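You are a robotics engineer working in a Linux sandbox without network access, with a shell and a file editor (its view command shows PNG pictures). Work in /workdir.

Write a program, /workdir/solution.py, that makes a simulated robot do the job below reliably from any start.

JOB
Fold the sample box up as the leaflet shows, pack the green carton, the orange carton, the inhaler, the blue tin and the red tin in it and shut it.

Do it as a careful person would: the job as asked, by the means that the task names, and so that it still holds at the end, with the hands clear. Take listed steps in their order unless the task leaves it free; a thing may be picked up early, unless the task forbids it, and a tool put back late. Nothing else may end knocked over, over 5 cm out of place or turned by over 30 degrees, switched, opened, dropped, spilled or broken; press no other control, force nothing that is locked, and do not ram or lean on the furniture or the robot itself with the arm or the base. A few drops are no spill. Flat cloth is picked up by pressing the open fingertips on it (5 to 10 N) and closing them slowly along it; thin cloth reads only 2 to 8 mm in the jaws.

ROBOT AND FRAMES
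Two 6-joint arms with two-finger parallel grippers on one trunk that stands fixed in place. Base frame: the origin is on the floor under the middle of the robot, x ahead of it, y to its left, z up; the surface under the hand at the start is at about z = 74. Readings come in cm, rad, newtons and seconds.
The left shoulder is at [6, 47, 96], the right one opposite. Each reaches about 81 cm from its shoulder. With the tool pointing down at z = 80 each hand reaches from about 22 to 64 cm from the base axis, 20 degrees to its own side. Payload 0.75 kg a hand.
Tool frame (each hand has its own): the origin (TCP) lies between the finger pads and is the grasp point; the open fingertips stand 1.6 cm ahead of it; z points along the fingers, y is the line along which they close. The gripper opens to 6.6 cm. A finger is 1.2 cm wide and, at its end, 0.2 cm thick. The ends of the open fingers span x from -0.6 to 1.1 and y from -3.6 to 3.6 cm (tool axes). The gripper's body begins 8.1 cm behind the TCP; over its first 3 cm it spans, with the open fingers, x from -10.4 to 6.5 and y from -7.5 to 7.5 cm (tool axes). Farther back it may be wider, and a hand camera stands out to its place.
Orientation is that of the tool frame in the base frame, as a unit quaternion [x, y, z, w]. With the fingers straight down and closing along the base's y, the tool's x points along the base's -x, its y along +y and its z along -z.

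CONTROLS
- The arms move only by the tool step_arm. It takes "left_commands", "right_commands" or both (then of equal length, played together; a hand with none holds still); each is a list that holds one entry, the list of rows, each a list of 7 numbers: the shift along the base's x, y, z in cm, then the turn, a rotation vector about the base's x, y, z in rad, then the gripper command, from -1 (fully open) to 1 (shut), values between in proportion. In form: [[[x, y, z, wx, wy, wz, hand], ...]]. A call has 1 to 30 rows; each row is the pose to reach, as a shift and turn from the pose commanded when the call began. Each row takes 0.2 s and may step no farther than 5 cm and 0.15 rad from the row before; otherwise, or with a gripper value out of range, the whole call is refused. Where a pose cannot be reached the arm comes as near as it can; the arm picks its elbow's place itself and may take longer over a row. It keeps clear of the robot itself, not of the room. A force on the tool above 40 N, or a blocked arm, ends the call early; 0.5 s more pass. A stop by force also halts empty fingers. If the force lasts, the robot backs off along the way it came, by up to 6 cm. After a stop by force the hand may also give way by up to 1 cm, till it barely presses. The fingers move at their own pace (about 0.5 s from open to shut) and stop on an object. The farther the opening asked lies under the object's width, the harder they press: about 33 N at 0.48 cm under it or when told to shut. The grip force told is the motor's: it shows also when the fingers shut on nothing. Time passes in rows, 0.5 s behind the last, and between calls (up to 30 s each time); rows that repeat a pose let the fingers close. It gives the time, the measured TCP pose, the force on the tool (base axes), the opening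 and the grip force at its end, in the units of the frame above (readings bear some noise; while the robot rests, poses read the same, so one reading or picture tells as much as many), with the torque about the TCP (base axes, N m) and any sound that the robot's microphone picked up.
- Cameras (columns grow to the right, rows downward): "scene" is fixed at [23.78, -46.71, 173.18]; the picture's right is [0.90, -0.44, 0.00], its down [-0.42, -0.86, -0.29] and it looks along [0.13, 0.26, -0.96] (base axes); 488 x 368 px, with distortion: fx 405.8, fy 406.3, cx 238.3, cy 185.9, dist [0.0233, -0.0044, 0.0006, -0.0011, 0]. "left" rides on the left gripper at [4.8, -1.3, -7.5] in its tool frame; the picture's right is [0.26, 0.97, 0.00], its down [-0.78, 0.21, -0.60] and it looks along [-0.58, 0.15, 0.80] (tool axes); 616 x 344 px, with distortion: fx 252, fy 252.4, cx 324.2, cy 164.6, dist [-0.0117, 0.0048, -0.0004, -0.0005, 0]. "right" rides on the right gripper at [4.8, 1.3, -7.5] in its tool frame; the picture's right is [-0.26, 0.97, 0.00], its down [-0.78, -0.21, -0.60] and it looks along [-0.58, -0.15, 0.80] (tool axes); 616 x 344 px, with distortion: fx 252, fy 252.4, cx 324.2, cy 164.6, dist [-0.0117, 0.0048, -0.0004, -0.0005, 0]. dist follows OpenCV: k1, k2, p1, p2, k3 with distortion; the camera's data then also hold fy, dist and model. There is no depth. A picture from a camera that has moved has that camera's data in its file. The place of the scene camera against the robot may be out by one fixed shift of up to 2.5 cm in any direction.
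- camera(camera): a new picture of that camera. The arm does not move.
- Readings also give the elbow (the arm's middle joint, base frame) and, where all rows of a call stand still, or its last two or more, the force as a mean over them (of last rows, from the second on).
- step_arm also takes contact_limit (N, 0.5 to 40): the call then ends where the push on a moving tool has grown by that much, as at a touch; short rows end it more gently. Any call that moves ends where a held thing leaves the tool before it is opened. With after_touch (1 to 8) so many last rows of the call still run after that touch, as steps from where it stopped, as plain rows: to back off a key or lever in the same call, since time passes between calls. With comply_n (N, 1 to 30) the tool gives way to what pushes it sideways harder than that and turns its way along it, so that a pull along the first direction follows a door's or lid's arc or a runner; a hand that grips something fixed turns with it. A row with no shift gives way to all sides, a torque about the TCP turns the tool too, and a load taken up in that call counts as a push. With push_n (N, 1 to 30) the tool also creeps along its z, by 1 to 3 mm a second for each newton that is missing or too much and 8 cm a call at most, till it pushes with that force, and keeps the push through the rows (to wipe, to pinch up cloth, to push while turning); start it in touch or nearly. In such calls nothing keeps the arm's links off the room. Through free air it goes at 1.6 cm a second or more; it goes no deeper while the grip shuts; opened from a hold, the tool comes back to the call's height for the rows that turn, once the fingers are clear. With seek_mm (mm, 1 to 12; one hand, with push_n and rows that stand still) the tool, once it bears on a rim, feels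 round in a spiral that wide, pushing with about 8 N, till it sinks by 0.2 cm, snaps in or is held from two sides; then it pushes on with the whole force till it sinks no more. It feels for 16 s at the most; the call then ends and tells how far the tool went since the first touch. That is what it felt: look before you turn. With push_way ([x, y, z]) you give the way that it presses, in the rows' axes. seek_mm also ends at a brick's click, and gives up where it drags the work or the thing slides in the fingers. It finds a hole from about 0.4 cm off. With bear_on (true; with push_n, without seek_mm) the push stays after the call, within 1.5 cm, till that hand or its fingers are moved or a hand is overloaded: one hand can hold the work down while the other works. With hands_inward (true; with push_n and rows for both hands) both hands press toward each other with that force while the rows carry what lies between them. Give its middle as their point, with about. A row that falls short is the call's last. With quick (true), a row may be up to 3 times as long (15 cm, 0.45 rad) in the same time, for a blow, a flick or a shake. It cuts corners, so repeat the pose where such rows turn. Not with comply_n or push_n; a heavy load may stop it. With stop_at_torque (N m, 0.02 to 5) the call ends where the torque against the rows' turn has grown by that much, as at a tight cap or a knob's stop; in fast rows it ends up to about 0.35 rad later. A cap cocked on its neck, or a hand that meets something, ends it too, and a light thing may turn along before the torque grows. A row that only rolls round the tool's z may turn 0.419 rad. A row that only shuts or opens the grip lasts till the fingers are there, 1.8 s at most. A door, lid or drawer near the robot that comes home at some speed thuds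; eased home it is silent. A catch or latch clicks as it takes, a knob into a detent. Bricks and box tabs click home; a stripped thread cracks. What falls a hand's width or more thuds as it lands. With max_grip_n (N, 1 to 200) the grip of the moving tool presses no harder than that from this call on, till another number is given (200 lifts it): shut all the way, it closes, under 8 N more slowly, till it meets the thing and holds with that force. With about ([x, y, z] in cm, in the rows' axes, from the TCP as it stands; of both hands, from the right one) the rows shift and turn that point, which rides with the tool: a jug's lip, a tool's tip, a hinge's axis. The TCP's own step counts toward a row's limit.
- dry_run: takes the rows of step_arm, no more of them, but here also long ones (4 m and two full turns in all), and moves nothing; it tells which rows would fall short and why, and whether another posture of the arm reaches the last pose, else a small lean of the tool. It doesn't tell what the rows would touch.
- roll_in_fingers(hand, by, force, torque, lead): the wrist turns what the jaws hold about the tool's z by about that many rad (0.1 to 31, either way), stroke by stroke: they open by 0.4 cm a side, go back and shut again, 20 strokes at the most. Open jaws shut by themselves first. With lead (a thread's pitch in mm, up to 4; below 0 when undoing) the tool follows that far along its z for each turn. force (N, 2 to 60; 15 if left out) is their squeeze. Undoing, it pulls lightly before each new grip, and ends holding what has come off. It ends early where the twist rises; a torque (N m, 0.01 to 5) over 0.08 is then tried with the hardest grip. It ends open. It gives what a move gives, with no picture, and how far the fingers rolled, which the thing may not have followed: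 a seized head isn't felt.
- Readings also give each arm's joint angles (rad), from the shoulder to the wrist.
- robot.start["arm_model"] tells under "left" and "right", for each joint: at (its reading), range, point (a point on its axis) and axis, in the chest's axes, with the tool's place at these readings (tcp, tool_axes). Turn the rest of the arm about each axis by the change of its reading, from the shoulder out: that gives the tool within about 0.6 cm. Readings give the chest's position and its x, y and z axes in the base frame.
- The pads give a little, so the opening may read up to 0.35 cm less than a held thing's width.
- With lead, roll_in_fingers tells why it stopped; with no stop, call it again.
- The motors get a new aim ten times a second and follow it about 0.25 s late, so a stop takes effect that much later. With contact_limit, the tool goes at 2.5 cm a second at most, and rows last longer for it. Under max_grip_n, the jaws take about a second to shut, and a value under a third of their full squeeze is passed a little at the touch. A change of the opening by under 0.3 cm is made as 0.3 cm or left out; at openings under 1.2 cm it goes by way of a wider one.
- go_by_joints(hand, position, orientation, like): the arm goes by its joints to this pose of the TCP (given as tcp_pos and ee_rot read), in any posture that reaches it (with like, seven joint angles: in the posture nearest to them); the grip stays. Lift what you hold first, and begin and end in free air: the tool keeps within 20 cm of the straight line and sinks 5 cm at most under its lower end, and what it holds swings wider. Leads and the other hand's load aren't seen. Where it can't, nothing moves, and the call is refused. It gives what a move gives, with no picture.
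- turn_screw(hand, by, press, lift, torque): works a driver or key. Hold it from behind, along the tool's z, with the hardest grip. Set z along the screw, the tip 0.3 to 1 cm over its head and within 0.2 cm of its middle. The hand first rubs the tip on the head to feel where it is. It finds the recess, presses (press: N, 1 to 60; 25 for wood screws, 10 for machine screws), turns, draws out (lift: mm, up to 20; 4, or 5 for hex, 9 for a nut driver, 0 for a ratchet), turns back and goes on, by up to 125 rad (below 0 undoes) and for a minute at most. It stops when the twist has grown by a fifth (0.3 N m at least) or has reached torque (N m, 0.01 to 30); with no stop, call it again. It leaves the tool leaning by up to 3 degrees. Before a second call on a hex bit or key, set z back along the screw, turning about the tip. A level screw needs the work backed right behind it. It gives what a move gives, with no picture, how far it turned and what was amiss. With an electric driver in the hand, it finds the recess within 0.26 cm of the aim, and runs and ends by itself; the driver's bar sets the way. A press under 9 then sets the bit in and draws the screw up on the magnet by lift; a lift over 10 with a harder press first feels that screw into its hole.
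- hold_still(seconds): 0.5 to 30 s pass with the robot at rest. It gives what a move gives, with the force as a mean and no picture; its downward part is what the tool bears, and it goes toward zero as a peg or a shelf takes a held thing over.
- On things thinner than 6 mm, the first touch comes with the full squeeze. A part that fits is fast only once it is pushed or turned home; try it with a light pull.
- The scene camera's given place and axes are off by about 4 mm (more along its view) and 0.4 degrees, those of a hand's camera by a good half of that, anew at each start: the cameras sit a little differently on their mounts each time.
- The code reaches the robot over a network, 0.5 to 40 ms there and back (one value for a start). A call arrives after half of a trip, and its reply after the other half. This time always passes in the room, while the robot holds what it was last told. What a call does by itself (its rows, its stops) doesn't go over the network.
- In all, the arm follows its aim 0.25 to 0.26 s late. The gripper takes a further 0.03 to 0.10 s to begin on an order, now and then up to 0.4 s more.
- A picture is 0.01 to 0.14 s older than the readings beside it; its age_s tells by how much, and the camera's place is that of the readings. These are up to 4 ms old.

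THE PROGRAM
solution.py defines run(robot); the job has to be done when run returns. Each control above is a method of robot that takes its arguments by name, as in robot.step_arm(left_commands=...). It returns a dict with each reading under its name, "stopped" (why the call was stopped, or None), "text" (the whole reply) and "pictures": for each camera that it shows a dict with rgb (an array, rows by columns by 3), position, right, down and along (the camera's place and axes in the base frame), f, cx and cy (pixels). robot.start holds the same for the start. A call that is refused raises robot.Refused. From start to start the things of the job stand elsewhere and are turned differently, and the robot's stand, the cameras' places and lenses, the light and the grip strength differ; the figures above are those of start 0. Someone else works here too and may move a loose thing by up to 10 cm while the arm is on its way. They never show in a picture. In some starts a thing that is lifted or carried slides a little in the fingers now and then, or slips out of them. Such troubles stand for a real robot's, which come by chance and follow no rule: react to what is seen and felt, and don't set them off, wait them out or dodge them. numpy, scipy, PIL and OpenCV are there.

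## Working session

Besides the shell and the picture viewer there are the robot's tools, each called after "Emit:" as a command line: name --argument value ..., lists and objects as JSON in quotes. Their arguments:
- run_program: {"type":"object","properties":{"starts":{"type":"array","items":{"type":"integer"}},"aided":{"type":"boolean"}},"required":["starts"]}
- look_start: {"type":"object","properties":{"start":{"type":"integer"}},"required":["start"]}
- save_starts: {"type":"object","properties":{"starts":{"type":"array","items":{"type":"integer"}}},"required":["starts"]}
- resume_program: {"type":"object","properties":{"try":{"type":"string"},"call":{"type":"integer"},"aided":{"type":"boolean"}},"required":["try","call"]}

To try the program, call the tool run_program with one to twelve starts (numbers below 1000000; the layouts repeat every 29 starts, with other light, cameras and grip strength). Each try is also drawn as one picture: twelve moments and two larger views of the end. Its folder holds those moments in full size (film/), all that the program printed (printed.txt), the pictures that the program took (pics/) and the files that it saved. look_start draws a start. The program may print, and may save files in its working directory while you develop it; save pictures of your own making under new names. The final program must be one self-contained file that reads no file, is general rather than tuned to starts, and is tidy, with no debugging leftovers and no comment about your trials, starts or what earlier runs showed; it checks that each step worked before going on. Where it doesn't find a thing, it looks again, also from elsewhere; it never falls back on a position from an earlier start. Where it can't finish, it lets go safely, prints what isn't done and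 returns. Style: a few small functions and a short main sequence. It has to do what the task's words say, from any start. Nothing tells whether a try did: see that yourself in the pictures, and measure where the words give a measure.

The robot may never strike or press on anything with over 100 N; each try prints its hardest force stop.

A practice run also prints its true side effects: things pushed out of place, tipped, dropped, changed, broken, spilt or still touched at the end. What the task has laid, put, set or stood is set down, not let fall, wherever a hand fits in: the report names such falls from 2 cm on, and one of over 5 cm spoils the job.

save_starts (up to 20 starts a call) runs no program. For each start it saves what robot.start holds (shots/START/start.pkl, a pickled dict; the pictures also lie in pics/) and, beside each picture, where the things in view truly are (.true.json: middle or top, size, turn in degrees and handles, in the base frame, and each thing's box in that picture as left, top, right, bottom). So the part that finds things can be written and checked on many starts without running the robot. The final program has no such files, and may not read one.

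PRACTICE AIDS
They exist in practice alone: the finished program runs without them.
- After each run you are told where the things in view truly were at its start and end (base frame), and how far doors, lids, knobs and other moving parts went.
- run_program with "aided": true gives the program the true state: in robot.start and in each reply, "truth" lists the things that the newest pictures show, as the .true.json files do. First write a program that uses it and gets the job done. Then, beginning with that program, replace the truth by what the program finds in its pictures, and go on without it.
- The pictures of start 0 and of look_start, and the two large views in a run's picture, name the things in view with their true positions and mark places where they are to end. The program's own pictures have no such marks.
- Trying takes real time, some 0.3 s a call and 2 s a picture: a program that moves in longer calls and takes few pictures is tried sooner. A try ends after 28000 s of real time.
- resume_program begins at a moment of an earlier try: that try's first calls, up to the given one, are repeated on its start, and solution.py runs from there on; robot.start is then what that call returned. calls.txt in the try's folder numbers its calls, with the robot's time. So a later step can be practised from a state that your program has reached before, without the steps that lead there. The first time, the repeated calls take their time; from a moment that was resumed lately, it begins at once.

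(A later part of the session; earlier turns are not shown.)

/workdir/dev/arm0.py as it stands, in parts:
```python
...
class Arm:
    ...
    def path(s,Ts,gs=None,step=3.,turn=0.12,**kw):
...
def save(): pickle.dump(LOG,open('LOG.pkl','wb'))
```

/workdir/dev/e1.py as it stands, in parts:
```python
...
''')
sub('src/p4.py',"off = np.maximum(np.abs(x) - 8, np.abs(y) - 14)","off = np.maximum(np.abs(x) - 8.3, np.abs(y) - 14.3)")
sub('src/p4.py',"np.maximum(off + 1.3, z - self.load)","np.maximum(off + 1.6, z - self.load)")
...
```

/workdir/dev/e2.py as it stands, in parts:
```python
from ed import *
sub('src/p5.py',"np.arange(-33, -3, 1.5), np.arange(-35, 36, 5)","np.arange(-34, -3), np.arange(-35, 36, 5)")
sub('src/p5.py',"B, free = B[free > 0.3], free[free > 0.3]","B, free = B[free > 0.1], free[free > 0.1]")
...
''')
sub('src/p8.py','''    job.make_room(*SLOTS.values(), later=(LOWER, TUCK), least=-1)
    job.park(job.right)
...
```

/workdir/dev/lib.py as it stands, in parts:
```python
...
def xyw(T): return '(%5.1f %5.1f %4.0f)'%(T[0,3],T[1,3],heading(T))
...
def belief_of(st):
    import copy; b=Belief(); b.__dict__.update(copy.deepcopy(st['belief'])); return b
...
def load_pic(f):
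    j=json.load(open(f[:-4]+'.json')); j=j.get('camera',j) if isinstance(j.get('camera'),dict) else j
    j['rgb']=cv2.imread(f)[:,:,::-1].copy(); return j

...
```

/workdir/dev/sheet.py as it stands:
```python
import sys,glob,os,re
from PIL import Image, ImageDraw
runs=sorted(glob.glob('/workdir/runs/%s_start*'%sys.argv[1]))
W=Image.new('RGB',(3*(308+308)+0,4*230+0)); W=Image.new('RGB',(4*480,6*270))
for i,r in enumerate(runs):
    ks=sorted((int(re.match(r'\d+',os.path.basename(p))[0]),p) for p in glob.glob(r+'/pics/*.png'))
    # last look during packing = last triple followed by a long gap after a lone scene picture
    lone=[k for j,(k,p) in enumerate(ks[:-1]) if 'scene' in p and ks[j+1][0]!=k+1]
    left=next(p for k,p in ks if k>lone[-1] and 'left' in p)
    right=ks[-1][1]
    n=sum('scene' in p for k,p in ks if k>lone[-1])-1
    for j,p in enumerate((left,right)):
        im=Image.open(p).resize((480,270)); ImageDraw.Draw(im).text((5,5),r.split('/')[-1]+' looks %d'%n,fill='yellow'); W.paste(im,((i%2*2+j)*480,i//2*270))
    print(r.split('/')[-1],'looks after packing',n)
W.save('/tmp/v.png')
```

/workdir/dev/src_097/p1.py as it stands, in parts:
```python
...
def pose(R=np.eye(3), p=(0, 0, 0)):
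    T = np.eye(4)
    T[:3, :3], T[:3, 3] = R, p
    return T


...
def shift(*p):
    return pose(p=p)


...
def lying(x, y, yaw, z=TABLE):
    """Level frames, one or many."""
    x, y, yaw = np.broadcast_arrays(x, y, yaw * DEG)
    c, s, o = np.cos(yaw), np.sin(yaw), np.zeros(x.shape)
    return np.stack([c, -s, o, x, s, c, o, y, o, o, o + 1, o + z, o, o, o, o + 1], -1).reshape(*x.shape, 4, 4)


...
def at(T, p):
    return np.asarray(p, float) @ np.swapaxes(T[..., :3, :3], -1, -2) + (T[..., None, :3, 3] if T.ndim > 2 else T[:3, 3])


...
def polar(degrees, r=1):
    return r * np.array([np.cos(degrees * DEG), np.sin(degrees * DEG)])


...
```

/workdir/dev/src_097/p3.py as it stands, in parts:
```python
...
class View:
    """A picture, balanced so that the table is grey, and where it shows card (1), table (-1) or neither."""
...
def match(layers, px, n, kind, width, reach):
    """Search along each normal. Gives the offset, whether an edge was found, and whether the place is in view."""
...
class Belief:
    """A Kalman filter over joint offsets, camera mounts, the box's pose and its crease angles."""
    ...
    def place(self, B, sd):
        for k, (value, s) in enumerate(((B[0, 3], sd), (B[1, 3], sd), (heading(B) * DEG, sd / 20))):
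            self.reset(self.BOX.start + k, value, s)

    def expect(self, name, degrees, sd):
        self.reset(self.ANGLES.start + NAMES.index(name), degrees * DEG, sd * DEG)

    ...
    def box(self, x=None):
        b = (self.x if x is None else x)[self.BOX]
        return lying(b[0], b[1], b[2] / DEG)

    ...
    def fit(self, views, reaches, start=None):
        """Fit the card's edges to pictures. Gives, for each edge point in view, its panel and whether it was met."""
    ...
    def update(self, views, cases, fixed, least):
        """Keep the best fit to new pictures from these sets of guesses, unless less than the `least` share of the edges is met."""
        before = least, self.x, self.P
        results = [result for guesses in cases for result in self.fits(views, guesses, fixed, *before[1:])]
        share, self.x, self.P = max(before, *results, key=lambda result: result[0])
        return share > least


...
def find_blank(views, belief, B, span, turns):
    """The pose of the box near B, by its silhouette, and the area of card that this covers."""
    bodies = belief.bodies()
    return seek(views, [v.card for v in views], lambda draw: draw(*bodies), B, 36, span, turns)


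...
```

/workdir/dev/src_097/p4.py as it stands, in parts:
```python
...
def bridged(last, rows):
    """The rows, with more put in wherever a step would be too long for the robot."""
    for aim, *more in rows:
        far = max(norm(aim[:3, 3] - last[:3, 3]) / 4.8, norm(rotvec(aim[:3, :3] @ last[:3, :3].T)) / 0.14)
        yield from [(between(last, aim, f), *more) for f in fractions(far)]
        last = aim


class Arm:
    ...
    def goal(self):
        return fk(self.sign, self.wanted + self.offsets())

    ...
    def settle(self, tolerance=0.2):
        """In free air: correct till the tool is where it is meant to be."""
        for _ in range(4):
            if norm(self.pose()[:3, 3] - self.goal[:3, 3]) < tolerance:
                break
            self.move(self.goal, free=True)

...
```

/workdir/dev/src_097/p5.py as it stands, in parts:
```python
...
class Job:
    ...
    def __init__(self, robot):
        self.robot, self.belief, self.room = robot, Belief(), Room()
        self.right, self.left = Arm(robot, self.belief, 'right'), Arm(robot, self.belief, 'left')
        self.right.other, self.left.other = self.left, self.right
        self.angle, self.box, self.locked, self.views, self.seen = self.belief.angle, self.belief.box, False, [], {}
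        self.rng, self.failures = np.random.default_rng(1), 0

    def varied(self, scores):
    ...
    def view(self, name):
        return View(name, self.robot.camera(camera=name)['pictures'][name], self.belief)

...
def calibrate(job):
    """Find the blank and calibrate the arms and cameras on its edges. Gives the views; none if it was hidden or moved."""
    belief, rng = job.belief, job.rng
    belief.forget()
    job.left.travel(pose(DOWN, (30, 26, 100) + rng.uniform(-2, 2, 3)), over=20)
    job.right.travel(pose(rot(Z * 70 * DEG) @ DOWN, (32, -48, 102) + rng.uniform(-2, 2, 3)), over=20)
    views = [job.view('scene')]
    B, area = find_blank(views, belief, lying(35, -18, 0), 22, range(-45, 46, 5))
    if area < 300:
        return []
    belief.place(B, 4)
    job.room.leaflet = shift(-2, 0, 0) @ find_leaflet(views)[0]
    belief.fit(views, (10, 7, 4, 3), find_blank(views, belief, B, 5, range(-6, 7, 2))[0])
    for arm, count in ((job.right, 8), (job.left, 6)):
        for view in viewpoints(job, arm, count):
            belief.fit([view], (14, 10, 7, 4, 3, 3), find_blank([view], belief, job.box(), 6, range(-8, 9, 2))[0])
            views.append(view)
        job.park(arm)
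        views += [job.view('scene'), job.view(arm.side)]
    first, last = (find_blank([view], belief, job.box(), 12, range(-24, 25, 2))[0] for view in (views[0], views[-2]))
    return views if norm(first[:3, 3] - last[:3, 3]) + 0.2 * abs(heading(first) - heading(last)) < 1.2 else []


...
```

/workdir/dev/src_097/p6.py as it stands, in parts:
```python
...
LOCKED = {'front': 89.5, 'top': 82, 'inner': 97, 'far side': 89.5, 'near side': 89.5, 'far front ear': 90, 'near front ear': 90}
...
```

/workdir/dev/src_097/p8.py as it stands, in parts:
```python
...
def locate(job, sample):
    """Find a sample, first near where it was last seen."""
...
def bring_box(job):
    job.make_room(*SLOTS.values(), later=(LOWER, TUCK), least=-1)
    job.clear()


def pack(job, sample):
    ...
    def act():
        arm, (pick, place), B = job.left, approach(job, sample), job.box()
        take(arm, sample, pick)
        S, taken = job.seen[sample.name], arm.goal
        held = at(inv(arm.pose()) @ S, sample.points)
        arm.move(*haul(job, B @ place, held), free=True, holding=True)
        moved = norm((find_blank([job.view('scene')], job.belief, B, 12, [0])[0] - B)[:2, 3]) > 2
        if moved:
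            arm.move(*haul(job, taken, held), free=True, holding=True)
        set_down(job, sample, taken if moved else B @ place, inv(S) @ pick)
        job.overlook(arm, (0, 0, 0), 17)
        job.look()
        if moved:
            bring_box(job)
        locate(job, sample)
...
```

View /workdir/runs/097_start213/film.png

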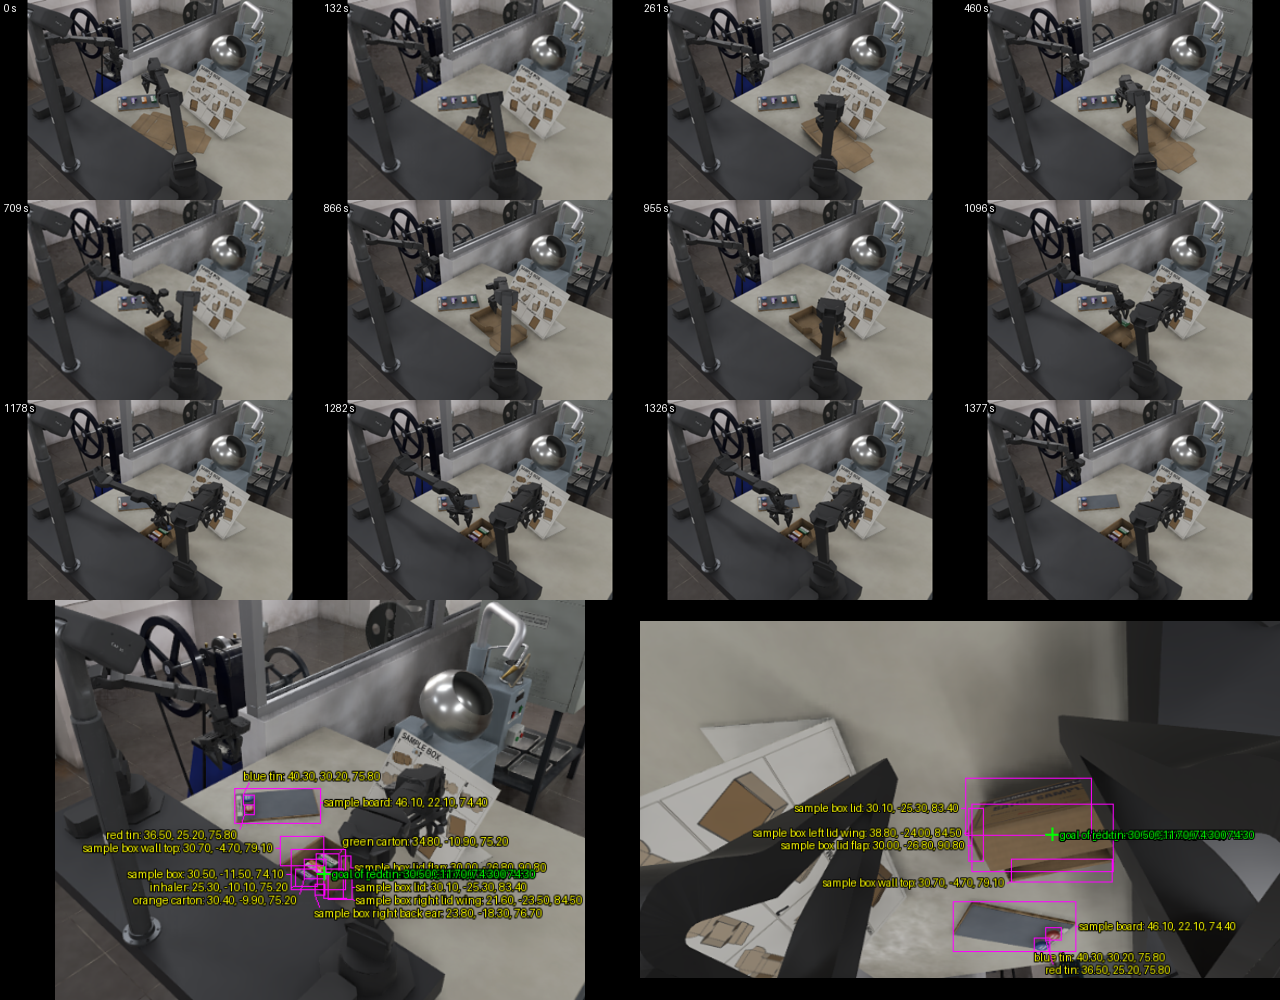

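```bash
cd /workdir && sed -n 1,112p src/p3.py; sed -n 228,249p src/p3.py; cat dev/lib.py; nproc
```

```text
# ---------------------------------------------------------------- pictures

CELL = 0.25     # of the maps that pictures are laid out on


def pixels(pic, q):
    depth = np.maximum(q[..., 2], 1e-3)
    x, y = q[..., 0] / depth, q[..., 1] / depth
    k1, k2, p1, p2 = pic.get('dist', np.zeros(4))[:4]
    r = np.minimum(x * x + y * y, 4)
    d = 1 + k1 * r + k2 * r * r
    return np.stack([pic['f'] * (x * d + 2 * p1 * x * y + p2 * (r + 2 * x * x)) + pic['cx'],
                     pic.get('fy', pic['f']) * (y * d + p1 * (r + 2 * y * y) + 2 * p2 * x * y) + pic['cy']], -1)


def inside(pic, px, margin):
    return ((px > margin) & (px < np.array(pic['rgb'].shape[1::-1]) - 1 - margin)).all(-1)


def grown(mask, size):
    return cv2.dilate(mask.astype(np.uint8), np.ones((size, size))) > 0


class View:
    """A picture, balanced so that the table is grey, and where it shows card (1), table (-1) or neither."""

    def __init__(self, name, pic, belief):
        self.name, self.pic, self.belief = name, pic, belief
        u, _, v = np.linalg.svd(np.array([pic['right'], pic['down'], pic['along']]).T)
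        self.given = pose(u @ v, pic['position'])
        rgb = cv2.GaussianBlur(pic['rgb'].astype(np.float32), (0, 0), 0.8) + 6
        if name not in belief.tint:
            belief.tint[name] = self.table_colour(rgb)
        rgb /= belief.tint[name]
        rgb /= np.percentile(rgb.max(2), 85)
        brown, light = np.log(rgb[..., 0] / rgb[..., 2]), rgb.max(2)
        dark = ((light < 0.5) & (brown < 0.15) | (light < 0.2)).astype(np.uint8)
        self.dark = grown(cv2.morphologyEx(dark, cv2.MORPH_OPEN, np.ones((5, 5))), 7)
        self.card = np.clip(brown / 0.08 - 1.9, np.clip(4 - light / 0.15, -1, 0), 1) * ~grown(dark, 3)
        self.layers = np.dstack([brown, np.log(rgb.mean(2)), self.dark])
        self.brown, self.light, self.green = self.layers[..., 0], light, np.log(rgb[..., 1] / rgb[..., 2]) - brown / 2

    def table_colour(self, rgb):
        """The scene camera sees the table itself; for a hand's camera the colour is told from the blank's."""
        middle, half = ((32, -15, TABLE), 15) if self.name == 'scene' else (self.belief.box()[:3, 3], 8)
        patch = np.vstack([self.map(rgb, middle + Y * y, half) for y in ((-30, 0, 30) if self.name == 'scene' else [0])]).reshape(-1, 3)
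        patch = patch[patch.mean(1) > 0.6 * np.percentile(rgb.mean(2), 90)]
        need(len(patch), 'the table is not to be seen')
        if self.name != 'scene':
            return np.median(patch, 0) / (1.15, 1, 0.835)
        brown = np.log(patch[:, 0] / patch[:, 2])
        return np.median(patch[brown < np.percentile(brown, 15) + 0.12], 0)

    def camera(self, x=None):
        """Where the camera truly was."""
        x, C = self.belief.x if x is None else x, self.given
        if self.name in SIGN:
            sign = SIGN[self.name]
            q = ik(sign, C @ inv(MOUNT[self.name]))
            C = fk(sign, q + x[Belief.JOINTS[self.name]]) @ inv(fk(sign, q)) @ C
        return C @ twist(x[Belief.CAMERA[self.name]])

    def sample(self, layer, points):
        px = np.clip(pixels(self.pic, at(inv(self.camera()), points)), -9, 999).astype(np.float32)
        return cv2.remap(layer.astype(np.float32), px, None, cv2.INTER_LINEAR)

    def map(self, layer, middle, half):
        """A layer of the picture, laid out on the level square about a point."""
        s = np.arange(-half, half + 0.01, CELL)
        return self.sample(layer, np.stack(np.meshgrid(s, s, 0), -1)[:, :, 0] + middle)


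def silhouette(bodies, eye, middle, half):
    """What convex bodies cover of such a map, seen from the eye."""
    mask = np.zeros([int(2 * half / CELL) + 1] * 2, np.uint8)
    for P in bodies:
        P = eye + (P - eye) * (eye[2] - middle[2]) / np.maximum(eye[2] - P[:, 2:], 2)
        cv2.fillConvexPoly(mask, cv2.convexHull((((P - middle)[:, :2] + half) / CELL * 8).astype(np.int32)), 1, shift=3)
    return mask.astype(np.float32)


def seek(views, layers, paint, T, half, span, turns):
    """Slide and turn a template from T till it covers the most evidence. Gives the pose and that area."""
    middle, best = T[:3, 3], (T, -np.inf)
    maps = [(view.map(layer, middle, half + span), view.camera()[:3, 3]) for view, layer in zip(views, layers)]
    for yaw in turns:
        turned, score = T @ lying(0, 0, yaw, 0), 0
        for evidence, eye in maps:
            template = paint(lambda *bodies: silhouette([at(turned, P) for P in bodies], eye, middle, half))
            score = score + cv2.matchTemplate(evidence, template, cv2.TM_CCORR)
        _, top, _, cell = cv2.minMaxLoc(score * CELL ** 2)
        if top > best[1]:
            best = shift(*np.array(cell) * CELL - span, 0) @ turned, top
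    return best


def match(layers, px, n, kind, width, reach):
    """Search along each normal. Gives the offset, whether an edge was found, and whether the place is in view."""
    s = np.arange(-reach - 4, reach + 4.01, 0.5)
    profile = 0
    for o in (-1.5, 0, 1.5):
        m = (px[:, None] + (n[:, None] * s[:, None] + n[:, None, ::-1] * (-o, o)) * width[:, None, None]).astype(np.float32)
        profile = profile + cv2.remap(layers, m, None, cv2.INTER_LINEAR, borderValue=(0, 0, 9)) / 3

    def tap(channel, *offsets):
        return np.array([profile[:, 8 + k:len(s) - 8 + k, channel] for k in offsets])
    flanks = tap(1, -7, 7)
    e = np.choose(kind[:, None], [(tap(0, -3, -2) - tap(0, 2, 3)).mean(0) / 0.1, np.abs(tap(1, -2) - tap(1, 2))[0] / 0.06,
                                  ((flanks.min(0) + flanks.mean(0)) / 2 - tap(1, 0)[0]) / 0.035])
    hidden, s = tap(2, -3, 0, 3).sum(0) > 0.01, s[8:-8]
    peak = (e >= np.roll(e, 1, 1)) & (e > np.roll(e, -1, 1)) & (e > 1) & ~hidden
    score = peak * np.minimum(e, 3) * np.exp(-0.85 * (s / reach) ** 2)
        share, self.x, self.P = max(before, *results, key=lambda result: result[0])
        return share > least


# ---------------------------------------------------------------- finding things

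DRAWINGS = np.array([(22.2, -15, 2, 4.5), (22.2, -5, 1.7, 4.5), (22.2, 5.2, 1.8, 4.4), (21.4, 15.3, 2.1, 4.6),
                     (13.6, -15.1, 3.6, 3.8), (13.1, -5.4, 3.4, 2.6), (13.3, 4.9, 2.7, 2.6), (13.8, 15.1, 2.3, 4.5),
                     (4.9, 10.1, 3.7, 4), (4.5, -10, 4, 3.2)])       # on the leaflet: up, left, half height, half width


def block(x, y, z):
    return np.array(list(product(x, y, z)), float)


def disc(radius, z):
    return np.array([(*polar(angle, radius), height) for angle in range(0, 360, 20) for height in z])


BOARD = block((-7.9, 7.9), (-13.9, 13.9), [0])


import glob,os,sys,pickle,json,time
for _f in sorted(glob.glob('/workdir/src/p[0-9].py')): exec(compile(open(_f).read(),_f,'exec'),globals())
np.set_printoptions(precision=2,suppress=True,linewidth=170)
def things(n):
    T={}
    for f in glob.glob(f'/workdir/shots/{n}/pics/*.true.json'):
        for t in json.load(open(f))['things']: T[t['name']]=t
    return T
def grid(ims,n):
    ims=list(ims); h=max(i.shape[0] for i in ims); w=max(i.shape[1] for i in ims)
    ims=[cv2.copyMakeBorder(i,0,h-i.shape[0],0,w-i.shape[1],0) for i in ims]
    while len(ims)%n: ims.append(ims[0]*0)
    return np.vstack([np.hstack(ims[i:i+n]) for i in range(0,len(ims),n)])
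def xyw(T): return '(%5.1f %5.1f %4.0f)'%(T[0,3],T[1,3],heading(T))
def records(run):
    d=glob.glob('/workdir/runs/%s'%run)[0]; out=[]
    with open(d+'/looks.pkl','rb') as f:
        try:
            while True: out.append(pickle.load(f))
        except EOFError: pass
    return out
def calls(run):
    d=glob.glob('/workdir/runs/%s'%run)[0]; out=[]
    with open(d+'/calls.pkl','rb') as f:
        try:
            while True: out.append(pickle.load(f))
        except EOFError: pass
    return out
def belief_of(st):
    import copy; b=Belief(); b.__dict__.update(copy.deepcopy(st['belief'])); return b
def views_of(rec,b):
    return [View(n,dict(p,rgb=cv2.imdecode(p['png'],1)),b) for n,p in rec['pics']]
def bgr(v,label=''):
    im=np.ascontiguousarray(v.pic['rgb'][:,:,::-1]); cv2.putText(im,label,(4,16),0,0.55,(255,0,255),2); return im
def load_pic(f):
    j=json.load(open(f[:-4]+'.json')); j=j.get('camera',j) if isinstance(j.get('camera'),dict) else j
    j['rgb']=cv2.imread(f)[:,:,::-1].copy(); return j

TRUE = {'front': 'front wall', 'top': 'wall top', 'inner': 'inner wall', 'back': 'back wall', 'lid': 'lid', 'flap': 'lid flap'}
for _a, _b in (('far', 'left'), ('near', 'right')):
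    TRUE.update({_a + ' side': _b + ' side', _a + ' front ear': _b + ' front ear', _a + ' back ear': _b + ' back ear', _a + ' wing': _b + ' lid wing'})
SHORT = {n: ''.join(w[0] for w in n.split()).upper() if ' ' in n else n for n in TRUE}
2
```

```bash
cd /workdir && cat > dev/s24.py <<'E'
"""s24.py RUN : beliefs at the hauls of an unaided run -> dev/hauls/RUN.pkl"""
from lib import *
import copy
run=sys.argv[1]; d='/workdir/runs/'+run
P=sorted((int(os.path.basename(p).split('_')[0]),os.path.basename(p).split('_')[1][:-4],p) for p in glob.glob(d+'/pics/*.png'))
b=Belief(); V=lambda e:View(e[1],load_pic(e[2]),b)
P0=[e for e in P if e[0]>2]
views=[V(P0[0])]
B,area=find_blank(views,b,lying(35,-18,0),22,range(-45,46,5)); b.place(B,4)
b.fit(views,(10,7,4,3),find_blank(views,b,B,5,range(-6,7,2))[0]); i=1
for count in (8,6):
    for _ in range(count):
        v=V(P0[i]); i+=1
        b.fit([v],(14,10,7,4,3,3),find_blank([v],b,b.box(),6,range(-8,9,2))[0])
    i+=2
for n,a in {**LOCKED,'far wing':92,'near wing':92,'flap':68,'back':41,'lid':23,'far back ear':86,'near back ear':86}.items(): b.expect(n,a,3)
b.place(lying(30.3,-11,0),3)
lone=[j for j in range(20,len(P)-1) if P[j][1]=='scene' and P[j-1][1]=='left' and P[j+1][0]!=P[j][0]+1 and P[j][0]-P[j-1][0]>3]
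trip=[j for j in range(len(P)-2) if [e[1] for e in P[j:j+3]]==['scene','left','right']]
out=[]; first=True
for j in lone:
    k=max(t for t in trip if t<j); nx=[t for t in trip if t>j]
    if not nx: break
    for _ in range(1+first):
        ok=b.update([V(e) for e in P[k:k+3]],[{'back':41,'lid':23} if first else {}],LOCKED,0.4)
    first=False
    out.append(dict(belief=copy.deepcopy(b.__dict__),before=P[k:k+3],scene=P[j],after=P[nx[0]:nx[0]+3],ok=ok))
os.makedirs('/workdir/dev/hauls',exist_ok=True); pickle.dump(out,open('/workdir/dev/hauls/%s.pkl'%run,'wb'))
s=''
for o in out:
    b=belief_of(o); B=b.box(); sc,r=View('scene',load_pic(o['scene'][2]),b),View('right',load_pic(o['after'][2][2]),b)
    s+=' | '+'/'.join('%.1f'%norm((find_blank(vs,b,B,12,[0])[0]-B)[:2,3]) for vs in ([sc],[r],[sc,r]))+'!'*(not o['ok'])
print(run,xyw(B),s)
E
(ls -d runs/097_* runs/093_*) | xargs -n1 basename | sort -r | timeout 560 xargs -P2 -I{} sh -c 'OMP_NUM_THREADS=1 python dev/s24.py {} 2>&1 | tail -1'
```

```text
097_start223 ( 29.5 -10.9   -5)  | 0.0/0.2/0.0 | 0.0/0.0/0.0 | 0.0/0.0/0.0 | 0.0/0.2/0.0 | 0.0/0.2/0.0
097_start222 ( 29.9 -11.0   -5)  | 0.2/0.0/0.0 | 0.0/0.0/0.0 | 0.0/0.0/0.0 | 0.0/0.0/0.0 | 0.0/0.0/0.0
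097_start221 ( 30.7 -11.1   -7)  | 0.0/0.4/0.4 | 0.2/0.2/0.2 | 0.4/0.0/0.0 | 0.0/0.0/0.0 | 0.0/0.0/0.0
097_start220 ( 29.8 -11.1   -6)  | 0.0/0.4/0.0 | 0.0/0.2/0.0 | 0.0/0.0/0.0 | 0.0/0.0/0.0 | 0.0/0.0/0.0
097_start219 ( 29.6 -11.3   -5)  | 0.0/0.2/0.0 | 0.4/0.0/0.0 | 0.0/0.0/0.0 | 0.0/0.2/0.0 | 0.0/0.0/0.0
097_start218 ( 30.0 -10.9   -5)  | 0.2/0.0/0.0 | 0.0/0.2/0.0 | 0.0/0.0/0.0 | 0.0/0.0/0.0 | 0.0/0.0/0.0
097_start217 ( 31.0 -10.1    9)  | 0.4/0.2/0.0 | 0.6/0.0/0.0 | 0.2/0.0/0.0 | 0.2/0.0/0.0 | 0.2/0.2/0.0
097_start216 ( 30.7 -10.3    9)  | 0.2/0.0/0.0 | 0.0/0.2/0.2 | 0.0/0.2/0.2 | 0.0/0.0/0.0 | 0.0/0.2/0.0
097_start215 ( 30.1 -11.2   -5)  | 0.2/0.2/0.2 | 0.0/0.2/0.2 | 0.0/0.2/0.0 | 0.0/0.2/0.0 | 0.2/0.2/0.0
097_start214 ( 30.0 -10.9   -4)  | 0.0/0.2/0.2 | 0.0/0.2/0.4 | 0.0/0.2/0.0 | 0.0/0.2/0.2 | 0.0/0.0/0.0
097_start213 ( 30.7 -11.5   -2)  | 1.3/0.0/0.0 | 0.2/0.4/0.2 | 0.2/0.0/0.0 | 8.8/0.2/0.2 | 8.8/0.2/0.2 | 8.8/0.0/0.0 | 8.8/0.0/0.0 | 8.8/0.0/0.0
097_start212 ( 30.8 -11.3   -0)  | 0.6/0.0/0.2 | 9.5/0.2/0.0 | 9.5/0.0/0.2 | 9.5/0.0/0.2 | 0.6/0.0/0.2 | 0.2/0.0/0.0 | 9.7/0.0/0.2 | 9.7/0.0/0.2 | 9.7/0.0/0.2 | 9.7/0.0/0.2 | 9.7/0.0/0.0
093_start211 ( 30.8 -10.5    9)  | 0.0/0.2/0.0 | 0.0/0.4/0.0 | 0.0/0.2/0.0 | 0.0/0.2/0.0 | 0.0/0.2/0.0
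093_start210 ( 30.9 -10.4    9)  | 0.0/0.2/0.0 | 0.0/0.0/0.0 | 0.0/0.2/0.0 | 0.0/0.0/0.0 | 0.0/0.0/0.0
093_start209 ( 30.9 -10.4   10)  | 0.0/0.2/0.0 | 0.0/0.0/0.0 | 0.0/0.0/0.0 | 0.0/0.0/0.0 | 0.0/0.0/0.0
093_start208 ( 30.2 -11.3   -5)  | 0.0/0.2/0.0 | 0.0/0.2/0.0 | 0.0/0.0/0.0 | 0.0/0.0/0.0 | 0.0/0.0/0.0
093_start207 ( 30.8  -9.8    9)  | 0.0/0.2/0.0 | 0.0/0.0/0.0 | 0.0/0.2/0.0 | 0.0/0.0/0.0 | 0.0/0.0/0.0
093_start206 ( 30.8 -10.3    9)  | 0.0/0.0/0.0 | 0.0/0.0/0.0 | 0.0/0.0/0.0 | 0.2/0.0/0.0 | 0.0/0.0/0.0
093_start205 ( 29.6 -13.0   23)  | 0.0/0.2/0.0 | 0.2/0.2/0.0 | 0.0/0.4/0.0 | 0.0/0.2/0.0 | 0.0/0.2/0.0
093_start204 ( 29.9 -10.0   -6)  | 0.0/0.0/0.0 | 0.0/0.0/0.0 | 0.0/0.0/0.0 | 0.0/0.0/0.0 | 0.0/0.0/0.0
093_start203 ( 30.6 -11.4   -5)  | 0.0/0.0/0.0 | 0.0/0.2/0.0 | 0.2/0.0/0.0 | 0.0/0.0/0.0 | 0.0/0.0/0.0
093_start202 ( 29.8 -11.0   -5)  | 0.0/0.0/0.0 | 0.2/0.0/0.0 | 0.0/0.0/0.0 | 0.2/0.2/0.0 | 0.0/0.0/0.0
093_start201 ( 29.9 -11.2   -5)  | 0.0/0.0/0.0 | 0.0/0.0/0.0 | 0.0/0.0/0.0 | 0.0/0.0/0.0 | 0.0/0.0/0.0
093_start200 ( 29.7 -11.3   -6)  | 0.2/0.0/0.0 | 0.2/0.0/0.0 | 0.0/0.0/0.0 | 0.0/0.2/0.0 | 0.0/0.0/0.0
```

```bash
cd /workdir && python - <<'E'
s=open('src/p8.py').read()
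old="""        moved = norm((find_blank([job.view('scene')], job.belief, B, 12, [0])[0] - B)[:2, 3]) > 2
"""
new="""        moved = job.watching and distance(find_blank([job.view('scene'), job.view('right')], job.belief, B, 12, [0])[0], B) > 2
"""
assert old in s; s=s.replace(old,new)
old="""        if moved:
            bring_box(job)
        locate(job, sample)
"""
new="""        if moved:
            job.watching = distance(job.box(), B) > 1       # after a false alarm, no other is heeded
            bring_box(job)
        locate(job, sample)
"""
assert old in s; s=s.replace(old,new)
open('src/p8.py','w').write(s)
s=open('src/p5.py').read()
old="        self.rng, self.failures = np.random.default_rng(1), 0\n"
assert old in s; s=s.replace(old,"        self.rng, self.failures, self.watching = np.random.default_rng(1), 0, True\n")
old="norm(first[:3, 3] - last[:3, 3]) + 0.2"
assert old in s; s=s.replace(old,"distance(first, last) + 0.2")
open('src/p5.py','w').write(s)
E
sed -n 1,137p src/p1.py; grep -n "distance" src/*.py
```

```text
"""Folds the sample box from its flat blank, packs the five samples and shuts it.

Lengths are in cm. The box frame has u across the box, v toward its front wall and z up from the table.
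"""
import re
from contextlib import suppress
from itertools import product

import cv2
import numpy as np
from numpy.linalg import inv, norm
from scipy.spatial.transform import Rotation

X, Y, Z = np.eye(3)
DEG = np.pi / 180
TABLE = 74.0


class Failed(Exception):
    pass


def need(ok, what='a move was stopped'):
    if not ok:
        raise Failed(what)


# ---------------------------------------------------------------- geometry

def rot(v):
    return cv2.Rodrigues(np.asarray(v, float))[0]


def rotvec(R):
    return Rotation.from_matrix(R).as_rotvec()


def pose(R=np.eye(3), p=(0, 0, 0)):
    T = np.eye(4)
    T[:3, :3], T[:3, 3] = R, p
    return T


def twist(d):
    return pose(rot(d[:3]), d[3:])


def shift(*p):
    return pose(p=p)


def turn(axis, angle, point):
    """The motion that turns about a line."""
    R, point = rot(np.asarray(axis) * angle), np.asarray(point, float)
    return pose(R, point - R @ point)


def lying(x, y, yaw, z=TABLE):
    """Level frames, one or many."""
    x, y, yaw = np.broadcast_arrays(x, y, yaw * DEG)
    c, s, o = np.cos(yaw), np.sin(yaw), np.zeros(x.shape)
    return np.stack([c, -s, o, x, s, c, o, y, o, o, o + 1, o + z, o, o, o, o + 1], -1).reshape(*x.shape, 4, 4)


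def heading(T):
    return np.arctan2(T[..., 1, 0], T[..., 0, 0]) / DEG


def at(T, p):
    return np.asarray(p, float) @ np.swapaxes(T[..., :3, :3], -1, -2) + (T[..., None, :3, 3] if T.ndim > 2 else T[:3, 3])


def unit(v):
    return np.asarray(v, float) / norm(v)


def polar(degrees, r=1):
    return r * np.array([np.cos(degrees * DEG), np.sin(degrees * DEG)])


def between(A, B, f):
    return pose(rot(rotvec(B[:3, :3] @ A[:3, :3].T) * f) @ A[:3, :3], A[:3, 3] + (B[:3, 3] - A[:3, 3]) * f)


def fractions(count):
    count = max(1, int(np.ceil(count)))
    return np.arange(1, count + 1) / count


def lattice(*axes):
    return [a.ravel() for a in np.meshgrid(*axes, indexing='ij')]


def batched(function, items):
    return np.concatenate([function(items[k:k + 300]) for k in range(0, len(items), 300)])


# ---------------------------------------------------------------- arm kinematics (sign: right 1, left -1)

SIGN = {'right': 1, 'left': -1}
LIMITS = np.array([[-3.05, -1.81, 0.035, -3.05, -1.83, -3.05], [3.05, 1.22, 3.1, 3.05, 2.19, 3.05]])
LINKS = ((0, 0, 0), (6, 0, 30), (0, 0, 30), (0, 0, 0), (0, 0, 0), (0, 0, 19.97))
MOUNT = {'right': twist([-0.448, -0.582, 1.759, 4.8, 1.3, -7.5]), 'left': twist([-0.544, -0.418, 1.264, 4.8, -1.3, -7.5])}


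def chain(sign, q):
    """The frames behind each joint; the last is the tool's."""
    T, frames = shift(6, -47 * sign, 96), []
    for axis, angle, link in zip((Z * sign, Y, Y, Z * sign, Y, Z * sign), q, LINKS):
        R = rot(axis * angle)
        T = T @ pose(R, R @ link)
        frames.append(T)
    return frames


def fk(sign, q):
    return chain(sign, q)[-1]


def wrist(sign, T):
    """The wrist's place, from the shoulder."""
    return T[..., :3, 3] - LINKS[5][2] * T[..., :3, 2] - (6, -47 * sign, 96)


def ik(sign, T):
    """Joint angles for one pose or many, elbow up. Beyond its reach the arm is taken as stretched."""
    x, y, z = np.moveaxis(wrist(sign, T), -1, 0)
    upper, bend = np.hypot(6, 30), np.arctan2(6, 30)
    elbow = np.arccos(np.clip((x * x + y * y + z * z - upper ** 2 - 900) / (60 * upper), -1, 1))
    lift = np.arctan2(np.hypot(x, y), z) - np.arctan2(30 * np.sin(elbow), upper + 30 * np.cos(elbow))
    waist = np.arctan2(y, x)
    c, s, C, S = np.cos(waist), np.sin(waist), np.cos(lift + elbow), np.sin(lift + elbow)
    M = np.stack([c * C, s * C, -S, -s, c, 0 * c, c * S, s * S, C], -1).reshape(*c.shape, 3, 3) @ T[..., :3, :3]
    roll, spin = np.arctan2(M[..., 1, 2], M[..., 0, 2]), np.arctan2(M[..., 2, 1], -M[..., 2, 0])
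    return np.stack([waist * sign, lift - bend, elbow + bend, roll * sign, np.arccos(np.clip(M[..., 2, 2], -1, 1)), spin * sign], -1)


src/p5.py:244:    return views if distance(first, last) + 0.2 * abs(heading(first) - heading(last)) < 1.2 else []
src/p8.py:159:        moved = job.watching and distance(find_blank([job.view('scene'), job.view('right')], job.belief, B, 12, [0])[0], B) > 2
src/p8.py:166:            job.watching = distance(job.box(), B) > 1       # after a false alarm, no other is heeded
```

```bash
cd /workdir && python dev/sheet.py 097; cat runs/097_*/printed.txt
```

```text
097_start212 looks after packing 0
097_start213 looks after packing 0
097_start214 looks after packing 1
097_start215 looks after packing 1
097_start216 looks after packing 1
097_start217 looks after packing 1
097_start218 looks after packing 1
097_start219 looks after packing 1
097_start220 looks after packing 1
097_start221 looks after packing 0
097_start222 looks after packing 1
097_start223 looks after packing 3
Stopped, as the blue tin is not in the box. Not done: pack the samples, shut the lid
Stopped, as the blue tin is not in the box. Not done: pack the samples, shut the lid
```

View /tmp/v.png

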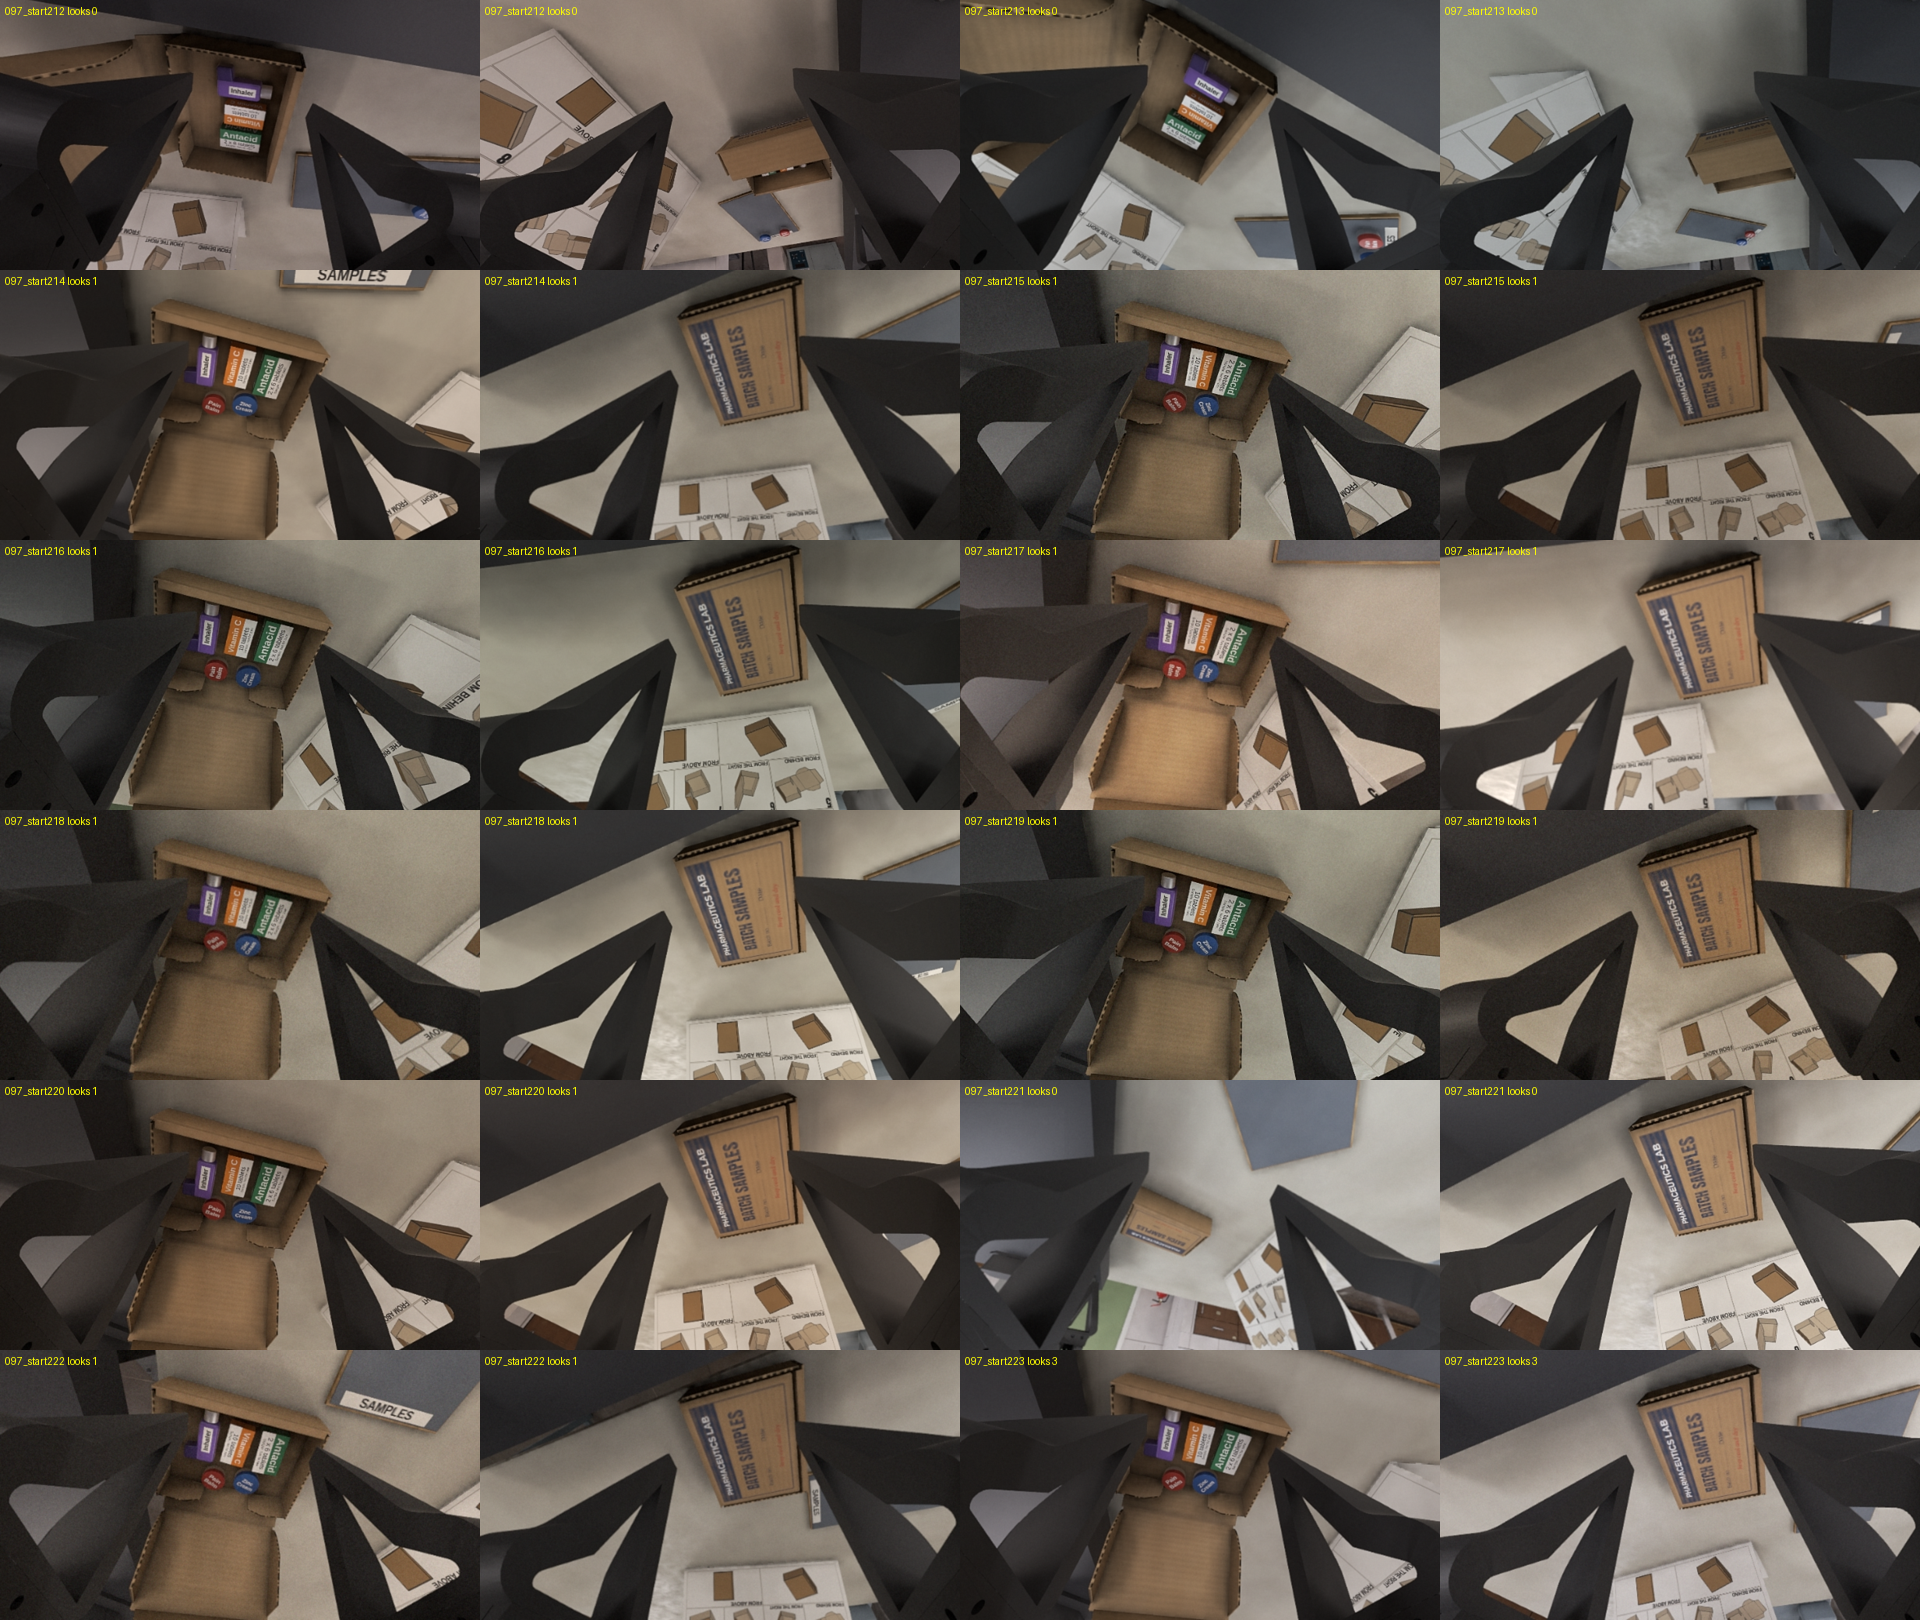

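```bash
cd /workdir && python - <<'E'
s=open('src/p1.py').read()
old="def at(T, p):"
s=s.replace(old,"def distance(A, B):\n    return norm(A[:3, 3] - B[:3, 3])\n\n\n"+old,1)
open('src/p1.py','w').write(s)
s=open('src/p4.py').read()
for a,b in (("norm(aim[:3, 3] - last[:3, 3])","distance(aim, last)"),("norm(self.pose()[:3, 3] - self.goal[:3, 3])","distance(self.pose(), self.goal)")):
    assert a in s; s=s.replace(a,b)
open('src/p4.py','w').write(s)
E
for r in 221 223; do ls runs/097_start$r/pics | grep png | sort -n | tail -16 | tr '\n' ' '; echo; done; tail -75 runs/097_start223/calls.txt | awk '{printf "%s:%s%s ", $1,$2,($4=="camera"?"C":"")}'
python - <<'E'
import glob,os,re
from PIL import Image, ImageDraw
W=Image.new('RGB',(4*480,3*300))
def pics(r): return sorted((int(re.match(r'\d+',os.path.basename(p))[0]),p) for p in glob.glob('/workdir/runs/097_start%d/pics/*.png'%r))
L=[p for k,p in pics(221) if 'left' in p][-3:]+[pics(221)[-1][1]]+[p for k,p in pics(223)[-9:]][:8]
for i,p in enumerate(L):
    im=Image.open(p); im=im.resize((480,int(480*im.height/im.width))).crop((0,0,480,300)); ImageDraw.Draw(im).text((5,5),p[-32:],fill='yellow'); W.paste(im,(i%4*480,i//4*300))
W.save('/tmp/v.png')
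E
cat > dev/s25.py <<'E'
from lib import *
rng=np.random.default_rng(0); res=[]
for f in sorted(glob.glob('/workdir/dev/hauls/*.pkl')):
    for o in pickle.load(open(f,'rb'))[1::3]:
        b=belief_of(o); B=b.box(); vs=[View('scene',load_pic(o['scene'][2]),b),View('right',load_pic(o['after'][2][2]),b)]
        d=rng.uniform(3,10); A=shift(*polar(rng.uniform(0,360),d),0)@B
        res.append((d,distance(find_blank(vs,b,A,12,[0])[0],A)))
res=np.array(res); print(len(res),'missed',(res[:,1]<=2).sum(),'largest error',np.abs(res[:,0]-res[:,1]).max())
E
python dev/s25.py
```

```text
921_right.png 923_left.png 924_scene.png 926_left.png 927_scene.png 929_left.png 936_scene.png 937_left.png 938_right.png 940_left.png 941_scene.png 943_left.png 944_scene.png 988_scene.png 989_left.png 990_right.png 
824_left.png 825_right.png 827_left.png 835_scene.png 841_scene.png 842_left.png 843_right.png 844_scene.png 845_left.png 846_right.png 847_scene.png 848_left.png 849_right.png 892_scene.png 893_left.png 894_right.png 
781:1152.7 782:1154.2 783:1155.8 784:1158.3 785:1158.4C 786:1158.4C 787:1158.5C 788:1162.3 789:1162.3C 790:1163.6 791:1164.3 792:1165.8 793:1166.6 794:1169.1 795:1175.7 796:1177.6 797:1177.7C 798:1178.5 799:1180.2 800:1181.8 801:1183.3 802:1185.7 803:1185.7C 804:1185.8C 805:1185.8C 806:1186.4C 807:1186.4C 808:1186.5C 809:1187.5C 810:1187.6C 811:1187.7C 812:1191.5 813:1192.2 814:1193.2 815:1196.7 816:1197.9 817:1198.6 818:1199.3 819:1200.7 820:1202.2 821:1203.0 822:1203.9 823:1204.7 824:1209.0 825:1210.6 826:1211.3 827:1212.5 828:1213.2 829:1215.2 830:1216.3 831:1217.2 832:1218.2 833:1219.1 834:1219.9 835:1220.6 836:1221.3 837:1222.3 838:1223.0 839:1224.0 840:1224.7 841:1226.0 842:1227.0 843:1228.3 844:1229.1 845:1236.0 846:1238.9 847:1245.5 848:1248.2 849:1249.6 850:1252.0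 851:1254.7 852:1256.5 853:1256.5C 854:1256.6C 855:1256.7C 51 missed 0 largest error 5.422471002725199
```

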